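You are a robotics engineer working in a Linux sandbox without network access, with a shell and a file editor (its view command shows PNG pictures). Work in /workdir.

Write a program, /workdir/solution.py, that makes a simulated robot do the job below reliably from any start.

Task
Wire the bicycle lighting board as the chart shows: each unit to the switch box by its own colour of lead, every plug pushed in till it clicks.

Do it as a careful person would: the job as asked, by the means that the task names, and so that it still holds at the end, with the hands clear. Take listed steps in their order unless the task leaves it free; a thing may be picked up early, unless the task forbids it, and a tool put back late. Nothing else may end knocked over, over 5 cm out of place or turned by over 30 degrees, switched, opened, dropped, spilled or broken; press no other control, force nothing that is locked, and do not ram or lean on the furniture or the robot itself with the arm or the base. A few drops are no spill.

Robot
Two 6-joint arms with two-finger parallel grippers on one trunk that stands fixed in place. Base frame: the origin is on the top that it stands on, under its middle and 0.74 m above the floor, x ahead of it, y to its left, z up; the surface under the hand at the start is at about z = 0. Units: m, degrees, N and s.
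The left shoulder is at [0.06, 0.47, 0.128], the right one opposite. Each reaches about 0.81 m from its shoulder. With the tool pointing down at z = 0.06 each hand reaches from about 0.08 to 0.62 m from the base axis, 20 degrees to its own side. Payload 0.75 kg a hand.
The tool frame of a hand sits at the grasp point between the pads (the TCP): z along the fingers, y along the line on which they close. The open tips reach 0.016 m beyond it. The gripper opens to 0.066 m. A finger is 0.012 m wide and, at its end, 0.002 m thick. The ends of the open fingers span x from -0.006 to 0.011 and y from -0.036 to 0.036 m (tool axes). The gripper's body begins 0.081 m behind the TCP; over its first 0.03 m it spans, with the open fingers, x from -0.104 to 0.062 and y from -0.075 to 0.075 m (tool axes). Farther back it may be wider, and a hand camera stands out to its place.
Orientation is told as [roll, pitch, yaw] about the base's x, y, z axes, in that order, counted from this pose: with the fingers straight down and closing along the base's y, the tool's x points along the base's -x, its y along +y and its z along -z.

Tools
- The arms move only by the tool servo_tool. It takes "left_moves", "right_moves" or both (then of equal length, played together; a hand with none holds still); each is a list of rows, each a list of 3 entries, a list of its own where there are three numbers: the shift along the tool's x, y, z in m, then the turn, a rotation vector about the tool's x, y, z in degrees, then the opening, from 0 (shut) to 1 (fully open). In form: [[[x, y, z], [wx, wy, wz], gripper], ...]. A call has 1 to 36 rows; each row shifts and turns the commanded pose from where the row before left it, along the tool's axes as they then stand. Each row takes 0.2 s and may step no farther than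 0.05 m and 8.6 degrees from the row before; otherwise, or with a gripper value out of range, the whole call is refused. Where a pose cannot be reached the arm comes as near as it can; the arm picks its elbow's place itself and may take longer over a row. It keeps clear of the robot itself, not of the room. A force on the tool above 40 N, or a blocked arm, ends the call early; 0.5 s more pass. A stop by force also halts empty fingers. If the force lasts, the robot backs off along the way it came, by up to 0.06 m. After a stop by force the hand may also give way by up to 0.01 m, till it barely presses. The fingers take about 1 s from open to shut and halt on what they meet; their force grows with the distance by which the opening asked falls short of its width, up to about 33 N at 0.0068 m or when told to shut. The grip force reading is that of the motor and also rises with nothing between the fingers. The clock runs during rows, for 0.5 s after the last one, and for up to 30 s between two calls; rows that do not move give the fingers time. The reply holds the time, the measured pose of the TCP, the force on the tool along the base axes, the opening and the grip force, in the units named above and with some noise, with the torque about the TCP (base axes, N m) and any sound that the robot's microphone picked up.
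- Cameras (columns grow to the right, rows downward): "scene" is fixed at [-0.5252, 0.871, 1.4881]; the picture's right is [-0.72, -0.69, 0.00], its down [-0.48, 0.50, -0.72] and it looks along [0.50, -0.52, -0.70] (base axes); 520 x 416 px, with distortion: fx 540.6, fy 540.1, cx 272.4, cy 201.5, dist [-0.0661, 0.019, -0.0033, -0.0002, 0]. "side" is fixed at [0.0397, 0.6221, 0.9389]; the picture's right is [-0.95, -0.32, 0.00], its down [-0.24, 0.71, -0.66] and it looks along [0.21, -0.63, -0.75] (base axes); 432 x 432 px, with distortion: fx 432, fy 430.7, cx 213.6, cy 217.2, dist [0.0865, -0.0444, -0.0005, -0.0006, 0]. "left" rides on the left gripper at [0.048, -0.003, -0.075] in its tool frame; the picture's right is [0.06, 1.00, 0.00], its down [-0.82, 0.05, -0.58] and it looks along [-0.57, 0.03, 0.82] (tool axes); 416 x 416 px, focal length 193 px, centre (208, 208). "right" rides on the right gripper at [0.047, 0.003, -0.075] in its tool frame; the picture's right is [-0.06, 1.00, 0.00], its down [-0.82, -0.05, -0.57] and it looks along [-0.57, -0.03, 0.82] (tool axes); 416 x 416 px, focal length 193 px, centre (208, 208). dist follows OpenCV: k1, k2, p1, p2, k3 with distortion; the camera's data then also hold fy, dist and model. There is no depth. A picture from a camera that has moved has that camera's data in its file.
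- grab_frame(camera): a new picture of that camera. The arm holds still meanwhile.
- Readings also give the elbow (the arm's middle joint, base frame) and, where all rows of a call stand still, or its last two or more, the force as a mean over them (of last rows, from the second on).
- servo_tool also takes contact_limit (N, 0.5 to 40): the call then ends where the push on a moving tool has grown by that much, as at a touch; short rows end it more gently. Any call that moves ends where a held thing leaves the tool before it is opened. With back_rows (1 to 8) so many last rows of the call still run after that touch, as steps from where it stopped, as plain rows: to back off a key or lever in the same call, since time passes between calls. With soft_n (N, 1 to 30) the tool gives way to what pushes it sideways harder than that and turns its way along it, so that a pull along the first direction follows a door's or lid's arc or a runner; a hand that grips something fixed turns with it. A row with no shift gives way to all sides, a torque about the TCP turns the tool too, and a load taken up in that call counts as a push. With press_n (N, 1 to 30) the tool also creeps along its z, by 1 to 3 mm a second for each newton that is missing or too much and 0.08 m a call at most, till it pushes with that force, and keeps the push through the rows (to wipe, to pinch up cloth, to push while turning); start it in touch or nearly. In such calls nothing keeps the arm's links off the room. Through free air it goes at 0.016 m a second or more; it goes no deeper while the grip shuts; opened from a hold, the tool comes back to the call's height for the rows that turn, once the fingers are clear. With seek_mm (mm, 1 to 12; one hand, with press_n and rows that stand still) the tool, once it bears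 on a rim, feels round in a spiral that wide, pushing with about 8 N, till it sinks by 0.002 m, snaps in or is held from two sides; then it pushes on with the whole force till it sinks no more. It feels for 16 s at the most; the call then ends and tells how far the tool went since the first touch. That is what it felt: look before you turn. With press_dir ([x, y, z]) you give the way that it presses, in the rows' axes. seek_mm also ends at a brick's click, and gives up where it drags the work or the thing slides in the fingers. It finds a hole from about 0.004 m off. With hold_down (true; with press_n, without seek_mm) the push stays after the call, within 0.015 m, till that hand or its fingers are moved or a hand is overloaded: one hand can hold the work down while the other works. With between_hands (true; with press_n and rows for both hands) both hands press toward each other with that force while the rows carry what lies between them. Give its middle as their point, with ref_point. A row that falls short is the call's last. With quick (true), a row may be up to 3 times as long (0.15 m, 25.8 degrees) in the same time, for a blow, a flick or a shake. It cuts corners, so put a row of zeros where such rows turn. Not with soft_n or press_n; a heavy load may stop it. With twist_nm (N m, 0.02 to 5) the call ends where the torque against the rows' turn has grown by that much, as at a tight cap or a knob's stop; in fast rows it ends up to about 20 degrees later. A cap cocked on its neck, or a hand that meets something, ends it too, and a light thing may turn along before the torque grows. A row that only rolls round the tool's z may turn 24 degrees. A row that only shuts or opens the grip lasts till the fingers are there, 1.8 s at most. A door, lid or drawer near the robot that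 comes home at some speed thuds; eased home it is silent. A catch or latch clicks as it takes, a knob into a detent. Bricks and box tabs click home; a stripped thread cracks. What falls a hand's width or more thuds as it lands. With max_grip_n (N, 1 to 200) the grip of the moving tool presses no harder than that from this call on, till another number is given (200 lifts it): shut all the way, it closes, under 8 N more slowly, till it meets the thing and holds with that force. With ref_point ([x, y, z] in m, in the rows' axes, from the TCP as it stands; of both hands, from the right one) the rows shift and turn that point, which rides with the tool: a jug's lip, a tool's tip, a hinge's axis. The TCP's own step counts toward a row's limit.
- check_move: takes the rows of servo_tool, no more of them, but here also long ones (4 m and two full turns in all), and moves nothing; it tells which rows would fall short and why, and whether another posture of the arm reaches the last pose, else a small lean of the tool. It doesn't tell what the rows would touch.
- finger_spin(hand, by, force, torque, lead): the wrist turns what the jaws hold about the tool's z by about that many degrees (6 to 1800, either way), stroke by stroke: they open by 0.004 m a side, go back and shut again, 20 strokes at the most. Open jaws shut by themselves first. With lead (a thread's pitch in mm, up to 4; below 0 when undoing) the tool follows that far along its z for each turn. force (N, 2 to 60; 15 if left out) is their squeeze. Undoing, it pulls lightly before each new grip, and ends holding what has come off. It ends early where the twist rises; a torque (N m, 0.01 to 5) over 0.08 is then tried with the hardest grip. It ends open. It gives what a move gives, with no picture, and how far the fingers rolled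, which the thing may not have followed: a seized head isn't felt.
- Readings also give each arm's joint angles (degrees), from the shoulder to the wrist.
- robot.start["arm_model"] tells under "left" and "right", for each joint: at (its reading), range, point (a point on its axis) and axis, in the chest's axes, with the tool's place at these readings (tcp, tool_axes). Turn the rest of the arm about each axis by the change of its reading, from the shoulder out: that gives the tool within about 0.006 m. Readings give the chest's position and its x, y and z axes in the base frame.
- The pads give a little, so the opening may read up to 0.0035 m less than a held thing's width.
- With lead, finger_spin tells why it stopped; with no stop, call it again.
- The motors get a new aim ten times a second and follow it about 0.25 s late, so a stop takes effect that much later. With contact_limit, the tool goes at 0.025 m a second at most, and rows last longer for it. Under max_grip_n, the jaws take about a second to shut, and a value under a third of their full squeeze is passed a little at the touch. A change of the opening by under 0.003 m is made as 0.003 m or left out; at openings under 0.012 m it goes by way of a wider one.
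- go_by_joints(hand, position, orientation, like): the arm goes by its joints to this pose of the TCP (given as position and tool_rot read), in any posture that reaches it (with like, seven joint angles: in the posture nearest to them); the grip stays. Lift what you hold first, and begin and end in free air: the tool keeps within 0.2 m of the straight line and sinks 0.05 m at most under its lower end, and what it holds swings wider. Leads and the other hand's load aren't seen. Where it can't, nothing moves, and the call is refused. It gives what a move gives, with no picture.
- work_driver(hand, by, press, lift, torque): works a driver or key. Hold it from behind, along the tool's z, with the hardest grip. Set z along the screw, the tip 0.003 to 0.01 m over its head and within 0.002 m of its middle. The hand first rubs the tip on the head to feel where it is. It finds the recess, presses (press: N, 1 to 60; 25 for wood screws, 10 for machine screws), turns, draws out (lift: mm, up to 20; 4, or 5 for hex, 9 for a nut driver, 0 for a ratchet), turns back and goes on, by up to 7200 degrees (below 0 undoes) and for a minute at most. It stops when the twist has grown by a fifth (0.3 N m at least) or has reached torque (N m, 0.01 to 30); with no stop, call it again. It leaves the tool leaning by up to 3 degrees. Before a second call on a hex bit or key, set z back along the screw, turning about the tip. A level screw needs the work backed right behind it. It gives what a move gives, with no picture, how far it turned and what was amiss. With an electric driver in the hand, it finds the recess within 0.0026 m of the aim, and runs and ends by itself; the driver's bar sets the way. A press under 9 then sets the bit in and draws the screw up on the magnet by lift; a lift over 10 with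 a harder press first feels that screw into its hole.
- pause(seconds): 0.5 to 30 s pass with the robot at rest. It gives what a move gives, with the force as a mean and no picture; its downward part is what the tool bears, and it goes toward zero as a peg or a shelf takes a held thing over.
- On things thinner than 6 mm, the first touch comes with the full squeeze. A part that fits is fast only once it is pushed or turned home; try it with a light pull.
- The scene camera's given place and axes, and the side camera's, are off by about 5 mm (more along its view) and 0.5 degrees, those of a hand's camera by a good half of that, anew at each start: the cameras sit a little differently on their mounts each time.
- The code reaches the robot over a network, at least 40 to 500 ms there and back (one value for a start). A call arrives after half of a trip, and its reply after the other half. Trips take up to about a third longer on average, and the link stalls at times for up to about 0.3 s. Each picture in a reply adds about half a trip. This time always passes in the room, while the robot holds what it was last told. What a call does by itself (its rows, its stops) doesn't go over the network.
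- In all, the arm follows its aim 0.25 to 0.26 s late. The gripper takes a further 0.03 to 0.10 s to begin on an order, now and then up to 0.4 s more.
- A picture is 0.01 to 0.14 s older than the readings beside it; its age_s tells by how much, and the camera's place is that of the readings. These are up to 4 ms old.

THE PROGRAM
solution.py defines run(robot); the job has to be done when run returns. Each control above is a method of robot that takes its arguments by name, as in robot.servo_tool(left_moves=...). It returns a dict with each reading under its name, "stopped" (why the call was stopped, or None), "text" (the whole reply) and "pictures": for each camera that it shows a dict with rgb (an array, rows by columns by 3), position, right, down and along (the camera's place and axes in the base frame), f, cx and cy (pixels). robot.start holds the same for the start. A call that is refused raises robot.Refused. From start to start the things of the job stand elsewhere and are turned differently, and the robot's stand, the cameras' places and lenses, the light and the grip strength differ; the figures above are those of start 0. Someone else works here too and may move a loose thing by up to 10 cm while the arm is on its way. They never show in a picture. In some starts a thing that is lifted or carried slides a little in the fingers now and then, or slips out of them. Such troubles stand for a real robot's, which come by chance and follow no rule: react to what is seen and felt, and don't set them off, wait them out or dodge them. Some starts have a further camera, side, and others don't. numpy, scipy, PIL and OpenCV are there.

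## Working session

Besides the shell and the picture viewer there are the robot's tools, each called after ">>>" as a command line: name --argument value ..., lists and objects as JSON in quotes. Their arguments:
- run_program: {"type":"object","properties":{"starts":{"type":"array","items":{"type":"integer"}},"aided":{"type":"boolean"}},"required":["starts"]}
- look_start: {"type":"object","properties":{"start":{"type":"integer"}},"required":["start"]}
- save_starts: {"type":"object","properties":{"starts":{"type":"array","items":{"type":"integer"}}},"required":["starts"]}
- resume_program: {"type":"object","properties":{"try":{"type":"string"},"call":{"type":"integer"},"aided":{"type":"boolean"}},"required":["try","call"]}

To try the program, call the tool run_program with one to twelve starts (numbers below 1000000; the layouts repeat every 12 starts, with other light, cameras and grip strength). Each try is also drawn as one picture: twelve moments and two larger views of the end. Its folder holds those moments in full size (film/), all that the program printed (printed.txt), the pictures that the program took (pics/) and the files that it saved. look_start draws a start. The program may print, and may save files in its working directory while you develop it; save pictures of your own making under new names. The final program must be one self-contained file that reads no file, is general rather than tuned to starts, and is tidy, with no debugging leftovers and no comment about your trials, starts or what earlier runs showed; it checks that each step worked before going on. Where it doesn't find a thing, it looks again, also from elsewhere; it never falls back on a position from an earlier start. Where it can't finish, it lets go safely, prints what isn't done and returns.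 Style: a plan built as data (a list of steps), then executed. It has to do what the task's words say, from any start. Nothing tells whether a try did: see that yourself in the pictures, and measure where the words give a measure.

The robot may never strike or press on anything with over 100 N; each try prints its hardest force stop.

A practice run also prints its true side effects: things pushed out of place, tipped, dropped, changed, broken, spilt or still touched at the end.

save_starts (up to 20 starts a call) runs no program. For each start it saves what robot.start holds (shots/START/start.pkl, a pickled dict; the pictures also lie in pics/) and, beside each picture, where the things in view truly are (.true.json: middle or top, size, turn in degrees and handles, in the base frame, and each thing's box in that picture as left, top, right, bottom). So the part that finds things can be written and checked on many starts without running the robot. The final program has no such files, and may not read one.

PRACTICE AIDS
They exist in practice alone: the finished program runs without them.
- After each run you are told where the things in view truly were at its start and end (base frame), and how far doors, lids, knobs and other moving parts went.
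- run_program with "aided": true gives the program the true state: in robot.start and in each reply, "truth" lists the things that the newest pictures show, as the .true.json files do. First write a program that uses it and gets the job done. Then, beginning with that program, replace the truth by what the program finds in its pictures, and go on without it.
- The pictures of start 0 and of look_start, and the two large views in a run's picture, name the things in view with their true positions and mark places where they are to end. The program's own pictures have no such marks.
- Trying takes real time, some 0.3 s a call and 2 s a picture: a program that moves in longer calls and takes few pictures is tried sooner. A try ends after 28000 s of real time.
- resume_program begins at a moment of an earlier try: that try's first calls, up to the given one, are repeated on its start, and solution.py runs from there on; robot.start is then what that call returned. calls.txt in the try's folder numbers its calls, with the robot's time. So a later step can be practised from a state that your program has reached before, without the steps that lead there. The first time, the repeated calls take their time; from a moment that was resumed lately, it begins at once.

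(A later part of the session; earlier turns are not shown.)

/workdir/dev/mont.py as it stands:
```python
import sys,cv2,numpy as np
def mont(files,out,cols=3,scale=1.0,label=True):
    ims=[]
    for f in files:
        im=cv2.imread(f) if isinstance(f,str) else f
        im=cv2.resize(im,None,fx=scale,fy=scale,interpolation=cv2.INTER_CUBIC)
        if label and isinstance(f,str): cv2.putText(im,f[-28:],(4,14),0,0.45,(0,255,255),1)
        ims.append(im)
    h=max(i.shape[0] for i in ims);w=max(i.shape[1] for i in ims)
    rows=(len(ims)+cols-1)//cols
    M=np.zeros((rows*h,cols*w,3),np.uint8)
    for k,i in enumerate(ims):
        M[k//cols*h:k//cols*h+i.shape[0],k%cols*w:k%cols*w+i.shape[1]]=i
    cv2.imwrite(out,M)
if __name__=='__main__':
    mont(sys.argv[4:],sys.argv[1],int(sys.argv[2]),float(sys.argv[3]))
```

>>> run_program --starts '[1,2,7]' --aided true

```text
start 1: the program ran to its end; ended at 121 s after 122 calls; force stops 0; side effects: none; picture: runs/004_start1/film.png
truly, at the start (base frame, m): blue lead middle [0.189, -0.001, 0.003]; blue plug middle [0.282, 0.046, 0.006], turned 99.0 degrees; blue plug middle [0.291, -0.018, 0.006], turned 99.0 degrees; black lead middle [0.186, -0.102, 0.003]; black plug middle [0.282, -0.061, 0.006], turned 99.0 degrees; black plug middle [0.287, -0.124, 0.006], turned 94.0 degrees; white lead middle [0.18, -0.195, 0.003]; white plug middle [0.273, -0.164, 0.006], turned 90.0 degrees; white plug middle [0.285, -0.226, 0.006], turned 87.0 degrees; yellow lead middle [0.233, -0.316, 0.003]; yellow plug middle [0.322, -0.261, 0.006], turned 104.0 degrees; yellow plug middle [0.337, -0.323, 0.006], turned 104.0 degrees; red lead middle [0.271, -0.404, 0.003]; red plug middle [0.374, -0.386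, 0.006], turned 82.0 degrees; red plug middle [0.365, -0.449, 0.006], turned 82.0 degrees; thumb lever middle [0.246, 0.386, 0.056], turned to -0.0 degrees (shut 0.0, open 24.0)
truly, at the end (base frame, m): blue lead middle [0.189, -0.001, 0.003]; blue plug middle [0.282, 0.046, 0.006], turned 99.0 degrees; blue plug middle [0.291, -0.018, 0.006], turned 99.0 degrees; black lead middle [0.186, -0.102, 0.003]; black plug middle [0.282, -0.061, 0.006], turned 99.0 degrees; black plug middle [0.287, -0.124, 0.006], turned 94.0 degrees; white lead middle [0.18, -0.195, 0.003]; white plug middle [0.273, -0.164, 0.006], turned 90.0 degrees; white plug middle [0.285, -0.226, 0.006], turned 87.0 degrees; yellow lead middle [0.233, -0.316, 0.003]; yellow plug middle [0.322, -0.261, 0.006], turned 104.0 degrees; yellow plug middle [0.337, -0.323, 0.006], turned 104.0 degrees; red lead middle [0.271, -0.404, 0.003]; red plug middle [0.374, -0.386, 0.006], turned 82.0 degrees; red plug middle [0.365, -0.449, 0.006], turned 82.0 degrees; scrap tray middle [0.328, 0.2, 0.013], turned -90.0 degrees
truly, parts that move: thumb lever turns from 0 (shut) to 24 (open) degrees: -0 at the start, -0 to -0 on the way, -0 at the end
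, 0.1, -0.1]
step [ 0.    -0.001  0.   ] [0.2985, -0.1991, 0.0978] [-0.8, -24.7, 0.1] [0.5, 2.1, 0.5]
step [ 0.    -0.001  0.   ] [0.2983, -0.2, 0.0967] [-0.9, -24.7, 0.2] [1.1, 6.2, 1.8]
step [ 0.    -0.001  0.   ] [0.2982, -0.2001, 0.0967] [-0.9, -24.7, 0.2] [1.8, 4.4, 1.1]
step [0.    0.    0.001] [0.2982, -0.2002, 0.0966] [-0.9, -24.7, 0.2] [1.8, 4.8, 0.2]
step [0.    0.    0.001] [0.2983, -0.2004, 0.0965] [-1.0, -24.7, 0.4] [1.7, 3.7, -1.8]
step [0.    0.    0.001] [0.2981, -0.2011, 0.0967] [-1.2, -24.6, 0.5] [2.4, 4.4, -2.8]
step [0.    0.    0.001] [0.298, -0.2019, 0.0964] [-1.4, -24.5, 0.6] [1.0, 2.2, -3.8]
step [0.    0.    0.001] [0.2975, -0.2022, 0.0968] [-1.5, -24.5, 0.5] [1.3, 1.4, -4.7]
step [0.    0.    0.001] [0.2974, -0.2027, 0.0973] [-1.6, -24.4, 0.6] [0.0, 1.2, -5.0]
step [ 0.     0.    -0.001] [0.2974, -0.2027, 0.0978] [-1.5, -24.5, 0.6] [0.5, 3.0, -1.7]
step [ 0.     0.    -0.001] [0.2975, -0.2026, 0.0979] [-1.5, -24.5, 0.6] [0.8, 2.5, -1.5]
step [ 0.     0.    -0.001] [0.2975, -0.2022, 0.098] [-1.4, -24.5, 0.5] [0.9, 3.0, -0.5]
step [ 0.     0.    -0.001] [0.2979, -0.2014, 0.0982] [-1.2, -24.6, 0.5] [0.2, 2.8, 0.0]
step [ 0.     0.    -0.001] [0.2979, -0.2015, 0.0982] [-1.2, -24.6, 0.5] [0.9, 1.9, 0.8]
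step [ 0.     0.    -0.001] [0.2984, -0.2008, 0.0985] [-0.9, -24.7, 0.3] [0.6, 1.9, 1.9]
go right [ 0.3  -0.4   0.25] [0, -10, 0] -> [0.3005, -0.4014, 0.2428] [0.2, -9.4, 0.2] F [-0.1, 0.2, -3.8] w 0.066 None [] 104.1
go left [0.32 0.3  0.2 ] [0, -20, -15] -> [0.3187, 0.3026, 0.2022] [0.2, -20.3, -14.9] F [0.1, -0.8, 3.5] w 0.066 None [] 106.8
go left [0.34 0.3  0.13] [0, -25, -15] -> [0.3414, 0.2989, 0.1306] [0.2, -25.2, -15.4] F [0.7, -1.0, 3.8] w 0.066 None [] 108.7
go left [0.32 0.15 0.2 ] [0, -20, -15] -> [0.3197, 0.1516, 0.1944] [0.7, -19.6, -15.1] F [-3.3, 5.5, -4.3] w 0.066 None [] 111.2
go left [0.34 0.15 0.13] [0, -25, -15] -> [0.3389, 0.1471, 0.1346] [-0.5, -25.0, -14.8] F [1.3, -1.0, 3.5] w 0.066 None [] 113.0
go left [0.32 0.03 0.2 ] [0, -20, -15] -> [0.3223, 0.0334, 0.1937] [0.7, -20.0, -15.1] F [-3.7, 9.3, -3.1] w 0.066 None [] 115.3
go left [0.34 0.03 0.13] [0, -25, -15] -> [0.3403, 0.0254, 0.1355] [-0.6, -24.8, -15.0] F [0.7, -2.0, 4.0] w 0.066 None [] 117.2
go left [ 0.32 -0.05  0.2 ] [0, -20, -15] -> [0.3199, -0.049, 0.1951] [0.4, -20.0, -14.7] F [-5.1, 15.8, -5.2] w 0.066 None [] 119.2
go left [ 0.34 -0.05  0.13] [0, -25, -15] -> [0.3372, -0.0514, 0.1163] [1.1, -24.0, -15.8] F [5.8, -15.9, 1.0] w 0.066 None [] 121.2

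start 2: the program ran to its end; ended at 135 s after 122 calls; force stops 0; side effects: none; picture: runs/004_start2/film.png
truly, at the start (base frame, m): blue lead middle [0.218, 0.015, 0.003]; blue plug middle [0.311, 0.061, 0.006], turned 98.0 degrees; blue plug middle [0.32, -0.002, 0.006], turned 98.0 degrees; black lead middle [0.195, -0.099, 0.003]; black plug middle [0.287, -0.048, 0.006], turned 101.0 degrees; black plug middle [0.299, -0.111, 0.006], turned 101.0 degrees; white lead middle [0.237, -0.214, 0.003]; white plug middle [0.332, -0.17, 0.006], turned 97.0 degrees; white plug middle [0.34, -0.233, 0.006], turned 97.0 degrees; yellow lead middle [0.179, -0.318, 0.003]; yellow plug middle [0.265, -0.259, 0.006], turned 107.0 degrees; yellow plug middle [0.284, -0.321, 0.006], turned 106.0 degrees; red lead middle [0.257, -0.331, 0.004]; red plug middle [0.35, -0.283, 0.006], turned 100.0 degrees; red plug middle [0.361, -0.347, 0.006], turned 100.0 degrees; thumb lever middle [0.246, 0.386, 0.056], turned to -0.0 degrees (shut 0.0, open 24.0)
truly, at the end (base frame, m): blue lead middle [0.218, 0.015, 0.003]; blue plug middle [0.311, 0.061, 0.006], turned 98.0 degrees; blue plug middle [0.32, -0.002, 0.006], turned 98.0 degrees; black lead middle [0.195, -0.099, 0.003]; black plug middle [0.287, -0.048, 0.006], turned 101.0 degrees; black plug middle [0.299, -0.111, 0.006], turned 101.0 degrees; white lead middle [0.237, -0.214, 0.003]; white plug middle [0.332, -0.17, 0.006], turned 97.0 degrees; white plug middle [0.34, -0.233, 0.006], turned 97.0 degrees; yellow lead middle [0.179, -0.318, 0.003]; yellow plug middle [0.265, -0.259, 0.006], turned 107.0 degrees; yellow plug middle [0.284, -0.321, 0.006], turned 106.0 degrees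; red lead middle [0.257, -0.331, 0.004]; red plug middle [0.35, -0.283, 0.006], turned 100.0 degrees; red plug middle [0.361, -0.347, 0.006], turned 100.0 degrees; scrap tray middle [0.328, 0.2, 0.013], turned -90.0 degrees
truly, parts that move: thumb lever turns from 0 (shut) to 24 (open) degrees: -0 at the start, -0 to -0 on the way, -0 at the end
, 0.7, 0.5]
step [ 0.    -0.001  0.   ] [0.2988, -0.1986, 0.0982] [-0.7, -25.0, 0.1] [1.5, 3.0, 1.1]
step [ 0.    -0.001  0.   ] [0.299, -0.1999, 0.0972] [-0.8, -25.0, 0.1] [2.9, 4.4, -0.8]
step [ 0.    -0.001  0.   ] [0.2989, -0.2, 0.0972] [-0.8, -25.0, 0.2] [3.1, 4.7, -0.2]
step [0.    0.    0.001] [0.2989, -0.2002, 0.0971] [-0.9, -25.0, 0.3] [2.1, 3.5, -1.6]
step [0.    0.    0.001] [0.2989, -0.2006, 0.0977] [-1.0, -25.0, 0.4] [3.1, 4.9, -2.2]
step [0.    0.    0.001] [0.2991, -0.2011, 0.0978] [-1.1, -24.9, 0.5] [3.1, 3.7, -3.0]
step [0.    0.    0.001] [0.2991, -0.201, 0.0979] [-1.1, -24.9, 0.5] [1.4, 4.4, -3.1]
step [0.    0.    0.001] [0.2984, -0.2026, 0.0981] [-1.5, -24.8, 0.6] [1.3, 2.4, -3.5]
step [0.    0.    0.001] [0.2981, -0.203, 0.0986] [-1.6, -24.7, 0.7] [1.4, 1.7, -4.4]
step [ 0.     0.    -0.001] [0.2982, -0.2029, 0.099] [-1.5, -24.7, 0.6] [1.1, 3.7, -2.6]
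step [ 0.     0.    -0.001] [0.2987, -0.2025, 0.0993] [-1.5, -24.8, 0.6] [1.2, 3.1, -0.7]
step [ 0.     0.    -0.001] [0.2986, -0.2021, 0.0994] [-1.2, -24.8, 0.6] [1.5, 3.0, -0.7]
step [ 0.     0.    -0.001] [0.2995, -0.2014, 0.0996] [-0.8, -24.9, 0.3] [3.0, 3.9, 0.6]
step [ 0.     0.    -0.001] [0.2995, -0.2011, 0.0994] [-0.6, -25.0, 0.2] [1.1, 4.2, 0.4]
step [ 0.     0.    -0.001] [0.2995, -0.2011, 0.0993] [-0.6, -25.0, 0.2] [1.4, 3.6, 0.8]
go right [ 0.3  -0.4   0.25] [0, -10, 0] -> [0.2989, -0.4036, 0.2457] [0.4, -9.3, 0.1] F [0.3, -0.2, -3.7] w 0.066 None [] 116.2
go left [0.32 0.3  0.2 ] [0, -20, -15] -> [0.3201, 0.3008, 0.203] [0.4, -20.1, -15.1] F [1.0, -0.2, 3.4] w 0.066 None [] 119.0
go left [0.34 0.3  0.13] [0, -25, -15] -> [0.3401, 0.298, 0.1292] [0.0, -25.1, -15.1] F [0.9, 0.5, 4.2] w 0.066 None [] 121.1
go left [0.32 0.15 0.2 ] [0, -20, -15] -> [0.3222, 0.1525, 0.1963] [0.5, -20.1, -15.0] F [-3.6, 6.6, -3.8] w 0.066 None [] 123.8
go left [0.34 0.15 0.13] [0, -25, -15] -> [0.3379, 0.1474, 0.1352] [-0.4, -25.0, -14.9] F [-0.1, -1.8, 4.1] w 0.066 None [] 125.9
go left [0.32 0.03 0.2 ] [0, -20, -15] -> [0.3214, 0.0333, 0.1944] [0.7, -19.9, -15.1] F [-4.2, 9.2, -3.5] w 0.066 None [] 128.4
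go left [0.34 0.03 0.13] [0, -25, -15] -> [0.3386, 0.0263, 0.1331] [-0.6, -24.8, -14.9] F [-0.5, -1.2, 2.5] w 0.066 None [] 130.6
go left [ 0.32 -0.05  0.2 ] [0, -20, -15] -> [0.3205, -0.0495, 0.1966] [0.3, -20.3, -15.2] F [-5.6, 14.4, -5.3] w 0.066 None [] 132.9
go left [ 0.34 -0.05  0.13] [0, -25, -15] -> [0.3382, -0.0499, 0.1141] [1.3, -23.7, -15.5] F [5.9, -16.9, 0.3] w 0.066 None [] 135.0

start 7: the program ran to its end; ended at 116 s after 122 calls; force stops 0; side effects: none; picture: runs/004_start7/film.png
truly, at the start (base frame, m): blue lead middle [0.282, 0.092, 0.003]; blue plug middle [0.384, 0.07, 0.006], turned 60.0 degrees; blue plug middle [0.352, 0.015, 0.006], turned 60.0 degrees; black lead middle [0.241, -0.037, 0.003]; black plug middle [0.342, -0.064, 0.006], turned 57.0 degrees; black plug middle [0.307, -0.118, 0.006], turned 57.0 degrees; white lead middle [0.325, -0.191, 0.003]; white plug middle [0.424, -0.158, 0.006], turned 90.0 degrees; white plug middle [0.424, -0.222, 0.006], turned 90.0 degrees; yellow lead middle [0.215, -0.181, 0.003]; yellow plug middle [0.318, -0.193, 0.006], turned 65.0 degrees; yellow plug middle [0.291, -0.251, 0.006], turned 65.0 degrees; red lead middle [0.278, -0.404, 0.003]; red plug middle [0.383, -0.404, 0.006], turned 72.0 degrees; red plug middle [0.363, -0.465, 0.006], turned 72.0 degrees; thumb lever middle [0.296, 0.386, 0.056], turned to -0.0 degrees (shut 0.0, open 24.0)
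truly, at the end (base frame, m): blue lead middle [0.282, 0.092, 0.003]; blue plug middle [0.384, 0.07, 0.006], turned 60.0 degrees; blue plug middle [0.352, 0.015, 0.006], turned 60.0 degrees; black lead middle [0.241, -0.037, 0.003]; black plug middle [0.342, -0.064, 0.006], turned 57.0 degrees; black plug middle [0.307, -0.118, 0.006], turned 57.0 degrees; white lead middle [0.325, -0.191, 0.003]; white plug middle [0.424, -0.158, 0.006], turned 90.0 degrees; white plug middle [0.424, -0.222, 0.006], turned 90.0 degrees; yellow lead middle [0.215, -0.181, 0.003]; yellow plug middle [0.318, -0.193, 0.006], turned 65.0 degrees; yellow plug middle [0.291, -0.251, 0.006], turned 65.0 degrees; red lead middle [0.278, -0.404, 0.003]; red plug middle [0.383, -0.404, 0.006], turned 72.0 degrees; red plug middle [0.363, -0.465, 0.006], turned 72.0 degrees; scrap tray middle [0.378, 0.2, 0.013], turned -90.0 degrees
truly, parts that move: thumb lever turns from 0 (shut) to 24 (open) degrees: -0 at the start, -0 to -0 on the way, -0 at the end
[1.1, 0.7, 0.2]
step [ 0.    -0.001  0.   ] [0.2985, -0.196, 0.0977] [-0.5, -24.8, 0.1] [1.4, 4.2, 1.2]
step [ 0.    -0.001  0.   ] [0.2985, -0.1961, 0.0976] [-0.5, -24.8, 0.2] [1.1, 3.6, 0.5]
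step [ 0.    -0.001  0.   ] [0.2987, -0.1988, 0.0959] [-0.9, -24.6, 0.3] [3.0, 4.1, -2.2]
step [0.    0.    0.001] [0.2987, -0.1989, 0.096] [-0.9, -24.6, 0.3] [1.0, 3.0, -2.4]
step [0.    0.    0.001] [0.2985, -0.1993, 0.0962] [-1.1, -24.6, 0.5] [1.6, 2.3, -2.7]
step [0.    0.    0.001] [0.298, -0.2001, 0.0962] [-1.3, -24.6, 0.5] [1.3, 0.0, -3.0]
step [0.    0.    0.001] [0.2979, -0.2004, 0.0963] [-1.5, -24.5, 0.6] [1.8, 1.8, -5.0]
step [0.    0.    0.001] [0.2977, -0.2011, 0.0965] [-1.7, -24.4, 0.7] [0.6, 1.4, -5.2]
step [0.    0.    0.001] [0.2978, -0.2011, 0.0968] [-1.7, -24.4, 0.7] [-0.4, 1.5, -5.8]
step [ 0.     0.    -0.001] [0.2979, -0.2009, 0.0971] [-1.6, -24.4, 0.7] [1.6, 1.3, -6.0]
step [ 0.     0.    -0.001] [0.2979, -0.2008, 0.0973] [-1.6, -24.4, 0.7] [0.5, 2.4, -2.9]
step [ 0.     0.    -0.001] [0.298, -0.2008, 0.0974] [-1.6, -24.5, 0.6] [1.1, 2.5, -1.0]
step [ 0.     0.    -0.001] [0.2981, -0.2004, 0.0975] [-1.4, -24.5, 0.6] [2.1, 3.1, 1.3]
step [ 0.     0.    -0.001] [0.2984, -0.1999, 0.0976] [-1.2, -24.5, 0.5] [1.1, 2.3, 0.9]
step [ 0.     0.    -0.001] [0.2987, -0.1994, 0.0978] [-1.0, -24.6, 0.3] [1.0, 3.0, 1.2]
go right [ 0.3  -0.4   0.25] [0, -10, 0] -> [0.2996, -0.4005, 0.2435] [0.3, -9.7, 0.2] F [0.7, 1.1, -3.7] w 0.066 None [] 99.2
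go left [0.32 0.3  0.2 ] [0, -20, -15] -> [0.3205, 0.3012, 0.2014] [0.3, -20.2, -15.2] F [1.2, -0.2, 1.4] w 0.066 None [] 101.8
go left [0.34 0.3  0.13] [0, -25, -15] -> [0.3399, 0.299, 0.1309] [0.0, -25.1, -14.8] F [0.1, -0.3, 3.4] w 0.066 None [] 103.5
go left [0.32 0.15 0.2 ] [0, -20, -15] -> [0.32, 0.1533, 0.195] [0.7, -19.7, -15.2] F [-3.2, 5.8, -2.9] w 0.066 None [] 106.0
go left [0.34 0.15 0.13] [0, -25, -15] -> [0.3388, 0.1444, 0.1358] [-0.6, -25.0, -15.1] F [0.8, -0.6, 3.2] w 0.066 None [] 107.7
go left [0.32 0.03 0.2 ] [0, -20, -15] -> [0.3226, 0.0334, 0.1936] [0.9, -20.1, -14.8] F [-4.8, 9.9, -3.8] w 0.066 None [] 109.8
go left [0.34 0.03 0.13] [0, -25, -15] -> [0.3389, 0.0268, 0.1335] [-0.9, -24.8, -14.9] F [0.5, 0.2, 3.1] w 0.066 None [] 111.6
go left [ 0.32 -0.05  0.2 ] [0, -20, -15] -> [0.3203, -0.049, 0.1964] [0.6, -20.4, -14.9] F [-5.6, 14.4, -5.2] w 0.066 None [] 113.5
go left [ 0.34 -0.05  0.13] [0, -25, -15] -> [0.3374, -0.0518, 0.1148] [1.1, -23.6, -16.0] F [6.6, -15.8, 0.7] w 0.066 None [] 115.3
```

```bash
cd /workdir; cat runs/004_start1/printed.txt | head -75;  python3 dev/mont.py dev/a.png 6 0.66 $(ls runs/004_start2/pics/*_right.png | head -30)
```

```text
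go right [ 0.32 -0.42  0.2 ] [-3.683412579778075, -20, 5.478467492858172] -> [0.3207, -0.4172, 0.2003] [-3.4, -19.7, 5.3] F [4.4, 2.7, 3.4] w 0.066 None [] 2.2
go right [ 0.34 -0.42  0.11] [-7.7355578315435345, -25, -18.361059042552213] -> [0.3413, -0.4219, 0.1121] [-7.4, -25.4, -18.6] F [0.5, 0.1, 2.9] w 0.066 None [] 4.5
go right [ 0.26 -0.42  0.13] [6.6040892364435475, -35, 12.530809568010895] -> [0.26, -0.4208, 0.1295] [6.2, -35.0, 12.8] F [4.7, 2.0, 2.2] w 0.066 None [] 7.1
go right [ 0.36 -0.42  0.07] [3.6719449757439744, -20, 4.265431030687196] -> [0.3545, -0.4197, 0.0652] [4.0, -19.2, 4.4] F [-5.8, -1.6, 0.1] w 0.066 None [] 9.2
go right [ 0.32 -0.3   0.2 ] [6.961158780604292, -20, 1.7449996586169156] -> [0.3224, -0.3022, 0.1959] [6.1, -20.0, 2.1] F [-2.3, -3.1, -3.6] w 0.066 None [] 11.8
go right [ 0.34 -0.3   0.11] [-7.9561839972776305, -25, 12.634142164861288] -> [0.3411, -0.2968, 0.1181] [-7.3, -25.8, 12.2] F [1.0, 1.7, 3.6] w 0.066 None [] 13.7
go right [ 0.26 -0.3   0.13] [-7.46263079511257, -35, 14.296171063502776] -> [0.2609, -0.2975, 0.1279] [-7.8, -34.9, 14.4] F [2.8, 5.6, 0.2] w 0.066 None [] 15.6
go right [ 0.36 -0.3   0.07] [-5.189510070359056, -20, 9.18621785719776] -> [0.357, -0.3033, 0.0697] [-5.1, -19.7, 9.5] F [-5.4, -3.1, -0.5] w 0.066 None [] 17.6
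go right [ 0.32 -0.18  0.2 ] [0.6633795239854674, -20, 14.52715689399546] -> [0.3198, -0.1811, 0.1982] [0.2, -20.2, 14.4] F [-3.3, -5.6, -3.4] w 0.066 None [] 20.3
go right [ 0.34 -0.18  0.11] [-1.2370044608374648, -25, -8.011524378504609] -> [0.3423, -0.1781, 0.1149] [-0.6, -25.2, -8.3] F [0.4, 0.2, 2.3] w 0.066 None [] 22.4
go right [ 0.26 -0.18  0.13] [-6.011467576006977, -35, -18.86721315418148] -> [0.2609, -0.1801, 0.1273] [-6.5, -34.8, -18.3] F [-0.8, -3.9, 0.5] w 0.066 None [] 24.4
go right [ 0.36 -0.18  0.07] [2.3550321851880014, -20, 6.824976587745212] -> [0.3577, -0.1821, 0.0697] [1.9, -19.9, 6.8] F [-2.9, -3.3, -0.3] w 0.066 None [] 26.9
go right [ 0.32 -0.06  0.2 ] [-1.861159131809865, -20, 4.615404459250154] -> [0.3184, -0.0591, 0.1989] [-1.8, -19.9, 4.8] F [-4.3, -9.4, -4.2] w 0.066 None [] 29.5
go right [ 0.34 -0.06  0.11] [7.693365420419681, -25, 19.888397431568443] -> [0.3418, -0.0598, 0.1029] [6.8, -24.4, 19.8] F [4.8, 8.7, -0.9] w 0.066 None [] 31.6
go right [ 0.26 -0.06  0.13] [2.407348420285061, -35, 7.42167937922779] -> [0.2631, -0.0608, 0.1315] [3.1, -35.6, 7.2] F [2.6, 8.7, -1.7] w 0.066 None [] 33.6
go right [ 0.36 -0.06  0.07] [-1.7772572163343394, -20, 7.537869222837603] -> [0.3588, -0.0603, 0.0768] [-1.2, -20.0, 7.5] F [-5.3, -7.5, -1.1] w 0.066 None [] 35.7
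go right [0.32 0.02 0.2 ] [3.543813443105307, -20, 14.59613979910355] -> [0.3189, 0.0201, 0.1975] [3.0, -19.9, 14.7] F [-5.4, -12.2, -4.0] w 0.066 None [] 38.3
go right [0.34 0.02 0.11] [-3.0361299910567094, -25, 1.0141728990290346] -> [0.34, 0.0216, 0.1112] [-2.9, -24.7, 1.0] F [-2.9, -8.2, 0.1] w 0.066 None [] 40.3
go right [0.26 0.02 0.13] [6.231805349584004, -35, 0.5665856467284378] -> [0.2597, 0.0206, 0.1179] [5.0, -35.1, 1.4] F [1.2, 11.4, 0.3] w 0.066 None [] 42.2
go right [0.36 0.02 0.07] [-2.2752768526548763, -20, 17.361740638249984] -> [0.3628, 0.0173, 0.0816] [-1.2, -20.7, 16.5] F [-5.7, -11.4, -1.3] w 0.066 None [] 44.3
go right [ 0.36 -0.06  0.05] [0, -25, 0] -> [0.3571, -0.0564, 0.0409] [-1.2, -24.4, 1.2] F [4.6, 9.1, -2.1] w 0.066 None [] 46.1
go right [ 0.3  -0.06  0.1 ] [0, -25, 0] -> [0.3019, -0.0604, 0.1011] [0.4, -25.3, -0.3] F [3.2, 8.5, -1.3] w 0.066 None [] 48.0
go right [ 0.36 -0.18  0.05] [0, -25, 0] -> [0.3579, -0.179, 0.0515] [0.8, -24.8, -1.0] F [4.2, 7.8, -1.6] w 0.066 None [] 50.3
go right [ 0.3  -0.18  0.1 ] [0, -25, 0] -> [0.3022, -0.1804, 0.1011] [-0.2, -25.2, 0.6] F [4.3, 5.6, -2.3] w 0.066 None [] 52.1
go right [ 0.36 -0.3   0.05] [0, -25, 0] -> [0.3576, -0.2984, 0.0515] [0.5, -24.9, -0.3] F [3.5, 3.0, -2.5] w 0.066 None [] 54.3
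go right [ 0.3 -0.3  0.1] [0, -25, 0] -> [0.3012, -0.3012, 0.1004] [0.2, -25.1, -0.1] F [4.9, 4.8, -2.0] w 0.066 None [] 56.2
go right [ 0.36 -0.42  0.05] [0, -25, 0] -> [0.36, -0.4186, 0.0536] [0.4, -25.3, -0.1] F [0.5, 1.1, 3.2] w 0.066 None [] 58.4
go right [ 0.3  -0.42  0.1 ] [0, -25, 0] -> [0.3008, -0.4209, 0.0971] [0.1, -24.8, -0.1] F [5.6, 1.6, 0.1] w 0.066 None [] 60.3
go right [ 0.3 -0.2  0.1] [0, -25, 0] -> [0.2976, -0.203, 0.098] [-0.8, -24.7, 0.2] F [-2.9, -5.6, -0.8] w 0.066 None [] 63.1
zero [0.2977, -0.2028, 0.0982] [-0.8, -24.7, 0.2]
zero [0.2978, -0.2026, 0.0984] [-0.8, -24.7, 0.2]
zero [0.2979, -0.2025, 0.0985] [-0.8, -24.7, 0.2]
zero [0.2978, -0.2024, 0.0984] [-0.8, -24.7, 0.2]
zero [0.2978, -0.2022, 0.0985] [-0.7, -24.8, 0.2]
zero [0.2979, -0.2021, 0.0986] [-0.7, -24.8, 0.2]
step [0.001 0.    0.   ] [0.2979, -0.202, 0.0986] [-0.7, -24.8, 0.2] [-2.9, -4.0, -0.1]
step [0.001 0.    0.   ] [0.2983, -0.2022, 0.0984] [-0.8, -24.8, 0.2] [-3.5, -3.9, -0.1]
step [0.001 0.    0.   ] [0.2988, -0.2025, 0.0986] [-0.8, -24.8, 0.1] [-2.0, -4.0, 0.3]
step [0.001 0.    0.   ] [0.2998, -0.2033, 0.0977] [-1.0, -24.7, 0.2] [-3.6, -3.9, 0.2]
step [0.001 0.    0.   ] [0.3012, -0.2032, 0.0975] [-0.9, -24.7, 0.2] [-3.2, -3.7, -0.3]
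step [0.001 0.    0.   ] [0.3016, -0.2036, 0.0976] [-1.0, -24.7, 0.3] [-2.7, -5.1, -0.2]
step [-0.001  0.     0.   ] [0.3019, -0.2033, 0.0978] [-1.0, -24.7, 0.3] [-3.1, -4.3, -0.6]
step [-0.001  0.     0.   ] [0.3019, -0.2032, 0.0979] [-0.9, -24.8, 0.2] [-1.8, -3.8, 0.5]
step [-0.001  0.     0.   ] [0.3019, -0.2031, 0.0979] [-0.9, -24.8, 0.2] [0.0, -0.4, 1.3]
step [-0.001  0.     0.   ] [0.3009, -0.202, 0.0979] [-0.8, -24.8, 0.1] [-0.3, 0.3, 1.2]
step [-0.001  0.     0.   ] [0.3002, -0.2015, 0.0979] [-0.7, -24.8, 0.1] [0.6, 0.2, 0.2]
step [-0.001  0.     0.   ] [0.2992, -0.2011, 0.0978] [-0.8, -24.7, 0.2] [2.0, 1.4, -1.0]
step [0.    0.001 0.   ] [0.2986, -0.2011, 0.0978] [-0.8, -24.7, 0.2] [0.6, -1.1, -0.5]
step [0.    0.001 0.   ] [0.2986, -0.201, 0.0978] [-0.8, -24.7, 0.2] [-0.9, -1.7, -2.1]
step [0.    0.001 0.   ] [0.2981, -0.2007, 0.0979] [-0.8, -24.7, 0.2] [-2.4, -4.9, -1.0]
step [0.    0.001 0.   ] [0.2975, -0.2001, 0.098] [-0.8, -24.7, 0.1] [-2.0, -4.6, -0.8]
step [0.    0.001 0.   ] [0.2977, -0.1997, 0.0973] [-0.9, -24.7, 0.2] [-2.8, -4.5, -1.2]
step [0.    0.001 0.   ] [0.2978, -0.1993, 0.0975] [-0.9, -24.7, 0.2] [-1.7, -5.8, -0.3]
step [ 0.    -0.001  0.   ] [0.2979, -0.1989, 0.0975] [-0.8, -24.7, 0.2] [-1.2, -4.5, -0.9]
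step [ 0.    -0.001  0.   ] [0.298, -0.1988, 0.0976] [-0.8, -24.7, 0.2] [-0.3, -2.9, -1.2]
step [ 0.    -0.001  0.   ] [0.298, -0.1987, 0.0976] [-0.8, -24.7, 0.2] [-0.2, 0.1, -0.1]
step [ 0.    -0.001  0.   ] [0.2985, -0.1991, 0.0978] [-0.8, -24.7, 0.1] [0.5, 2.1, 0.5]
step [ 0.    -0.001  0.   ] [0.2983, -0.2, 0.0967] [-0.9, -24.7, 0.2] [1.1, 6.2, 1.8]
step [ 0.    -0.001  0.   ] [0.2982, -0.2001, 0.0967] [-0.9, -24.7, 0.2] [1.8, 4.4, 1.1]
step [0.    0.    0.001] [0.2982, -0.2002, 0.0966] [-0.9, -24.7, 0.2] [1.8, 4.8, 0.2]
step [0.    0.    0.001] [0.2983, -0.2004, 0.0965] [-1.0, -24.7, 0.4] [1.7, 3.7, -1.8]
step [0.    0.    0.001] [0.2981, -0.2011, 0.0967] [-1.2, -24.6, 0.5] [2.4, 4.4, -2.8]
step [0.    0.    0.001] [0.298, -0.2019, 0.0964] [-1.4, -24.5, 0.6] [1.0, 2.2, -3.8]
step [0.    0.    0.001] [0.2975, -0.2022, 0.0968] [-1.5, -24.5, 0.5] [1.3, 1.4, -4.7]
step [0.    0.    0.001] [0.2974, -0.2027, 0.0973] [-1.6, -24.4, 0.6] [0.0, 1.2, -5.0]
step [ 0.     0.    -0.001] [0.2974, -0.2027, 0.0978] [-1.5, -24.5, 0.6] [0.5, 3.0, -1.7]
step [ 0.     0.    -0.001] [0.2975, -0.2026, 0.0979] [-1.5, -24.5, 0.6] [0.8, 2.5, -1.5]
step [ 0.     0.    -0.001] [0.2975, -0.2022, 0.098] [-1.4, -24.5, 0.5] [0.9, 3.0, -0.5]
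step [ 0.     0.    -0.001] [0.2979, -0.2014, 0.0982] [-1.2, -24.6, 0.5] [0.2, 2.8, 0.0]
step [ 0.     0.    -0.001] [0.2979, -0.2015, 0.0982] [-1.2, -24.6, 0.5] [0.9, 1.9, 0.8]
step [ 0.     0.    -0.001] [0.2984, -0.2008, 0.0985] [-0.9, -24.7, 0.3] [0.6, 1.9, 1.9]
go right [ 0.3  -0.4   0.25] [0, -10, 0] -> [0.3005, -0.4014, 0.2428] [0.2, -9.4, 0.2] F [-0.1, 0.2, -3.8] w 0.066 None [] 104.1
go left [0.32 0.3  0.2 ] [0, -20, -15] -> [0.3187, 0.3026, 0.2022] [0.2, -20.3, -14.9] F [0.1, -0.8, 3.5] w 0.066 None [] 106.8
go left [0.34 0.3  0.13] [0, -25, -15] -> [0.3414, 0.2989, 0.1306] [0.2, -25.2, -15.4] F [0.7, -1.0, 3.8] w 0.066 None [] 108.7
go left [0.32 0.15 0.2 ] [0, -20, -15] -> [0.3197, 0.1516, 0.1944] [0.7, -19.6, -15.1] F [-3.3, 5.5, -4.3] w 0.066 None [] 111.2
```

View /workdir/dev/a.png

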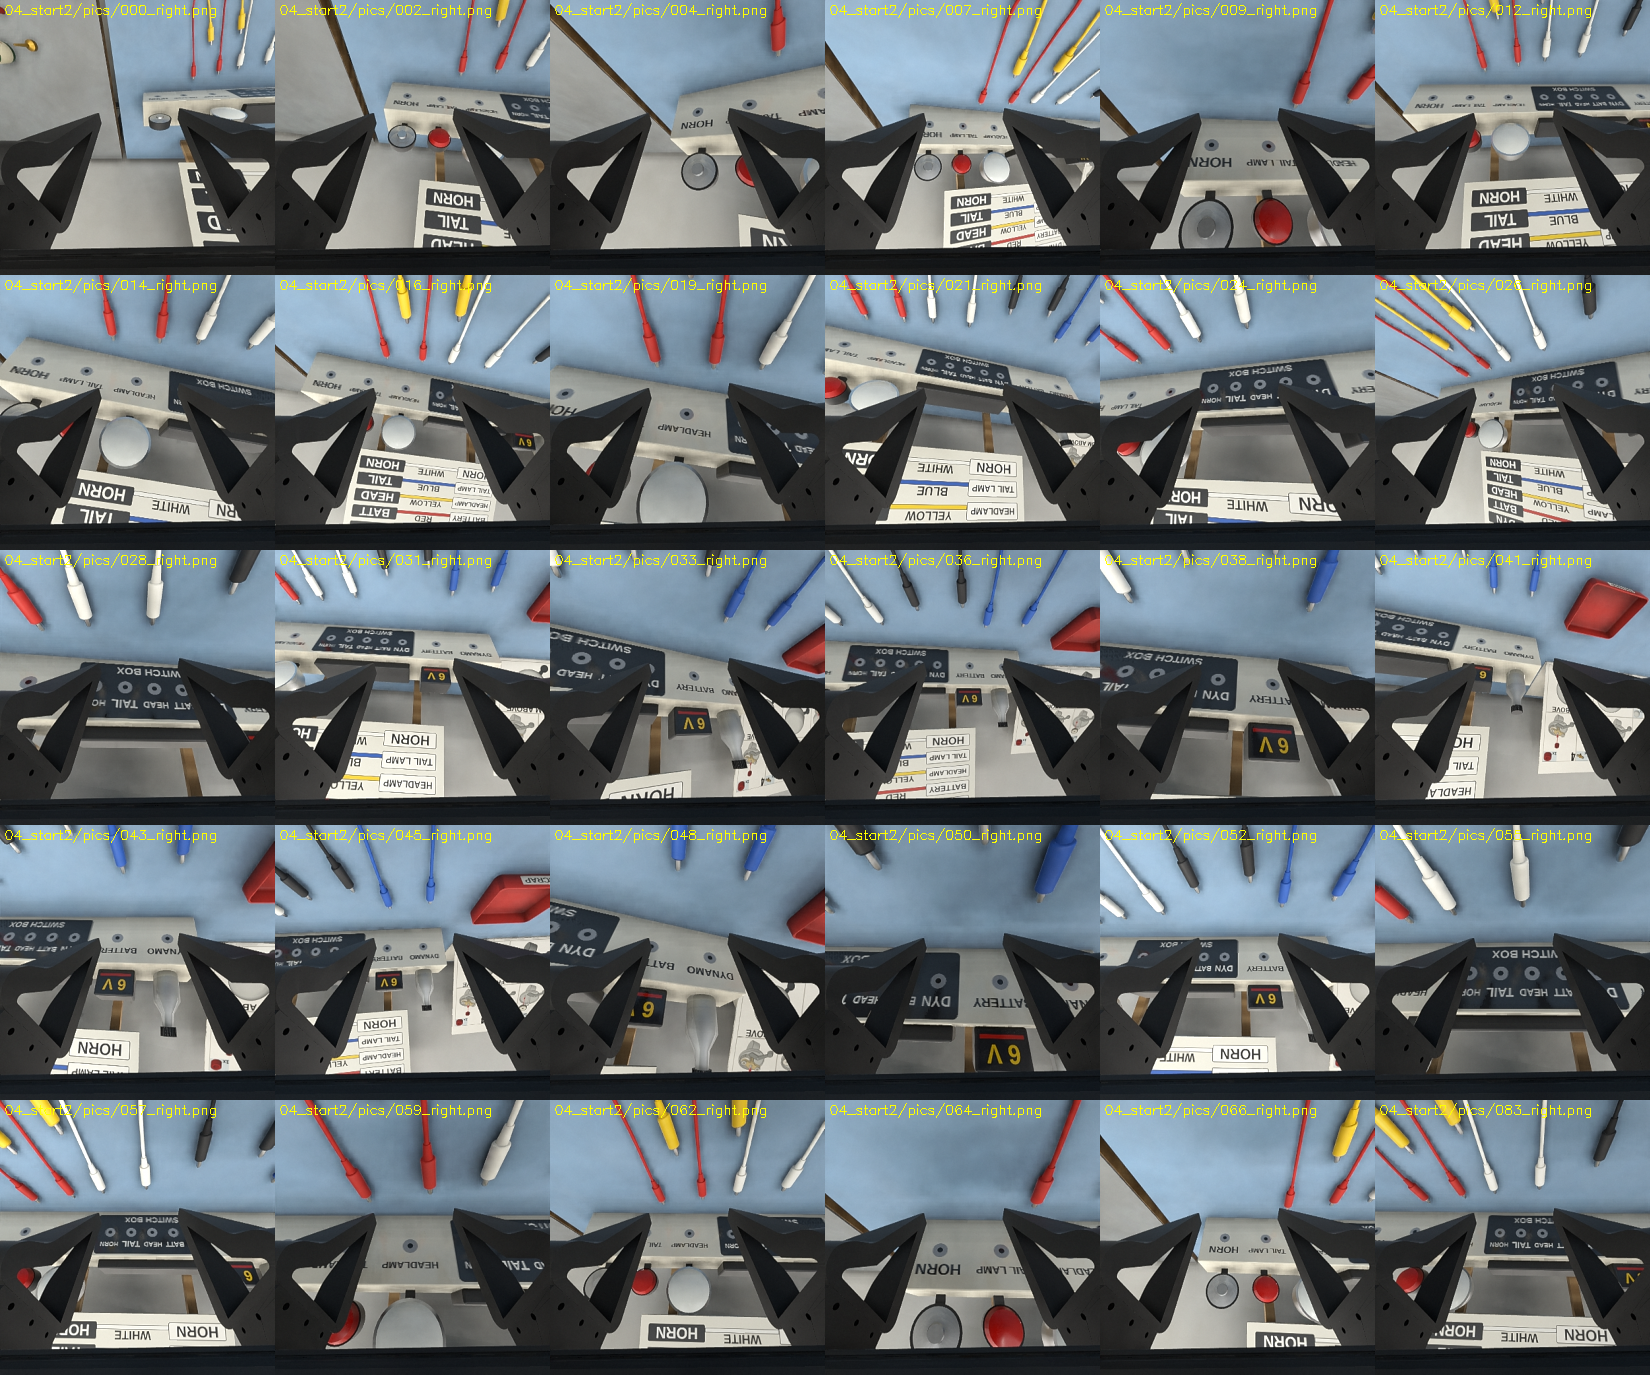

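```bash
cd /workdir; cat > dev/common.py <<'E'
import numpy as np, pickle, cv2, json
from scipy.spatial.transform import Rotation as Rot
from scipy.optimize import least_squares
np.set_printoptions(precision=4,suppress=True,linewidth=170)
R0=np.diag([-1.,1,-1])
def rpy(r): return Rot.from_euler('xyz',r,degrees=True).as_matrix()@R0
def orth(M):
    u,_,v=np.linalg.svd(M); return u@v
def camR(p): return orth(np.stack([p['right'],p['down'],p['along']],1))
def load(run,cam='right'):
    L=pickle.load(open(f'runs/{run}/log.pkl','rb'))
    st=L[0][1]; last=st; out=[]
    for e in L[1:]:
        if 'right_position' in e[2]: last=e[2]
        if e[0]=='grab_frame' and e[1]['camera']==cam:
            p=e[2]['pictures'][cam]
            out.append(dict(rgb=p['rgb'],R=camR(p),t=np.array(p['position']),f=p['f'],c=np.array([p['cx'],p['cy']]),rd=last,truth=e[2].get('truth')))
    return st,out
def proj(P,R,t,f=192.9,c=208):
    X=(P-t)@R
    return X[...,:2]/X[...,2:]*f+c
E
cat > dev/sfm.py <<'E'
import sys; sys.path.insert(0,'dev')
from common import *
from scipy.sparse import lil_matrix
run=sys.argv[1]
st,V=load(run)
G=np.stack([cv2.cvtColor(v['rgb'],cv2.COLOR_RGB2GRAY) for v in V]).astype(float)
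fm=(np.percentile(G,90,axis=0)<95).astype(np.uint8)
fm[:140]=0
fm=cv2.dilate(fm,np.ones((9,9)))
# rectify to the board plane (x=X0) to match features
sift=cv2.SIFT_create(contrastThreshold=0.02)
X0=0.435+(0.05 if run.endswith('7') else 0)
feats=[]
for v,g in zip(V,G):
    K=[];D=[]
    for X,z0,z1,sc in ((X0,-0.01,0.15,1400),(X0+0.15,0.13,0.42,700)):
        ys=np.arange(0.2,-0.56,-1/sc); zs=np.arange(z1,z0,-1/sc)
        Y,Z=np.meshgrid(ys,zs); P=np.stack([np.full_like(Y,X),Y,Z],-1)
        uv=(proj(P,v['R'],v['t'])-0.5).astype(np.float32)
        ok=((P-v['t'])@v['R'])[...,2]>0.03
        im=cv2.remap(g.astype(np.uint8),uv[...,0],uv[...,1],cv2.INTER_CUBIC)
        m=cv2.remap(1-fm,uv[...,0],uv[...,1],cv2.INTER_NEAREST)*ok
        m=cv2.erode(m.astype(np.uint8),np.ones((11,11)))
        k,d=sift.detectAndCompute(im,m)
        for kk,dd in zip(k,d if d is not None else []):
            if kk.size>22: continue
            p=np.array([X,0.2-kk.pt[0]/sc,z1-kk.pt[1]/sc]); K.append(np.r_[proj(p,v['R'],v['t']),p]); D.append(dd)
    feats.append((np.array(K),np.array(D,np.float32)))
print([len(f[0]) for f in feats])
bf=cv2.BFMatcher()
par={}
def find(a):
    while par.setdefault(a,a)!=a: a=par[a]
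    return a
Kc=np.array([[192.9,0,208],[0,192.9,208],[0,0,1]])
for i in range(len(V)):
    for j in range(i):
        if len(feats[i][0])<10 or len(feats[j][0])<10: continue
        m=[a for a,b in bf.knnMatch(feats[i][1],feats[j][1],k=2) if a.distance<0.7*b.distance and np.linalg.norm(feats[i][0][a.queryIdx,2:]-feats[j][0][a.trainIdx,2:])<0.05]
        if len(m)<12: continue
        a=feats[i][0][[x.queryIdx for x in m],:2];b=feats[j][0][[x.trainIdx for x in m],:2]
        E,inl=cv2.findEssentialMat(a,b,Kc,cv2.RANSAC,0.999,0.7)
        if inl is None or inl.sum()<10: continue
        for x,o in zip(m,inl.ravel()):
            if o: par[find((i,x.queryIdx))]=find((j,x.trainIdx))
tr={}
for a in list(par): tr.setdefault(find(a),[]).append(a)
tr=[t for t in tr.values() if len(t)>=4 and len({a[0] for a in t})==len(t)]
print('tracks',len(tr))
ci=np.array([a[0] for t in tr for a in t]); pi=np.array([k for k,t in enumerate(tr) for a in t]); uv=np.array([feats[a[0]][0][a[1],:2] for t in tr for a in t])
P0=np.array([np.mean([feats[a[0]][0][a[1],2:] for a in t],0) for t in tr])
print(np.bincount(ci))
pickle.dump((ci,pi,uv,P0),open(f'dev/tr_{run}.pkl','wb'))
E
for r in 004_start1 004_start2 004_start7; do python3 dev/sfm.py $r; done
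```

```text
[743, 268, 1130, 308, 1028, 634, 1189, 239, 861, 663, 949, 375, 759, 562, 910, 355, 654, 621, 833, 338, 310, 621, 400, 749, 245, 594, 250, 574, 697, 695, 728, 696, 665, 701]
tracks 797
[128  29 148  29 211 158 269  34 148 207 224  80 145 109 224  68  76 125 153  23  46 164  91 274  25 160  25  93 305 330 327 300 312 324]
[461, 211, 654, 218, 663, 552, 842, 208, 654, 408, 714, 212, 579, 367, 555, 227, 490, 399, 534, 323, 216, 311, 230, 395, 152, 321, 202, 336, 358, 376, 372, 354, 378, 367]
tracks 574
[ 80  29  98  37 165 127 194  23 140 137 146  57 146  74 123  48  69  90  96  36  56 109  61 147  25  78  36  52 171 197 189 173 182 189]
[509, 208, 1162, 388, 613, 597, 1129, 369, 777, 548, 842, 493, 636, 513, 849, 421, 488, 481, 764, 511, 387, 573, 467, 617, 350, 483, 381, 445, 582, 543, 618, 616, 628, 603]
tracks 795
[135  16 203  29 217 159 311  41 215 171 256  94 209 110 203  77  75 106 158  48  74 184  76 276  46 167  27  83 271 269 289 306 302 298]
```

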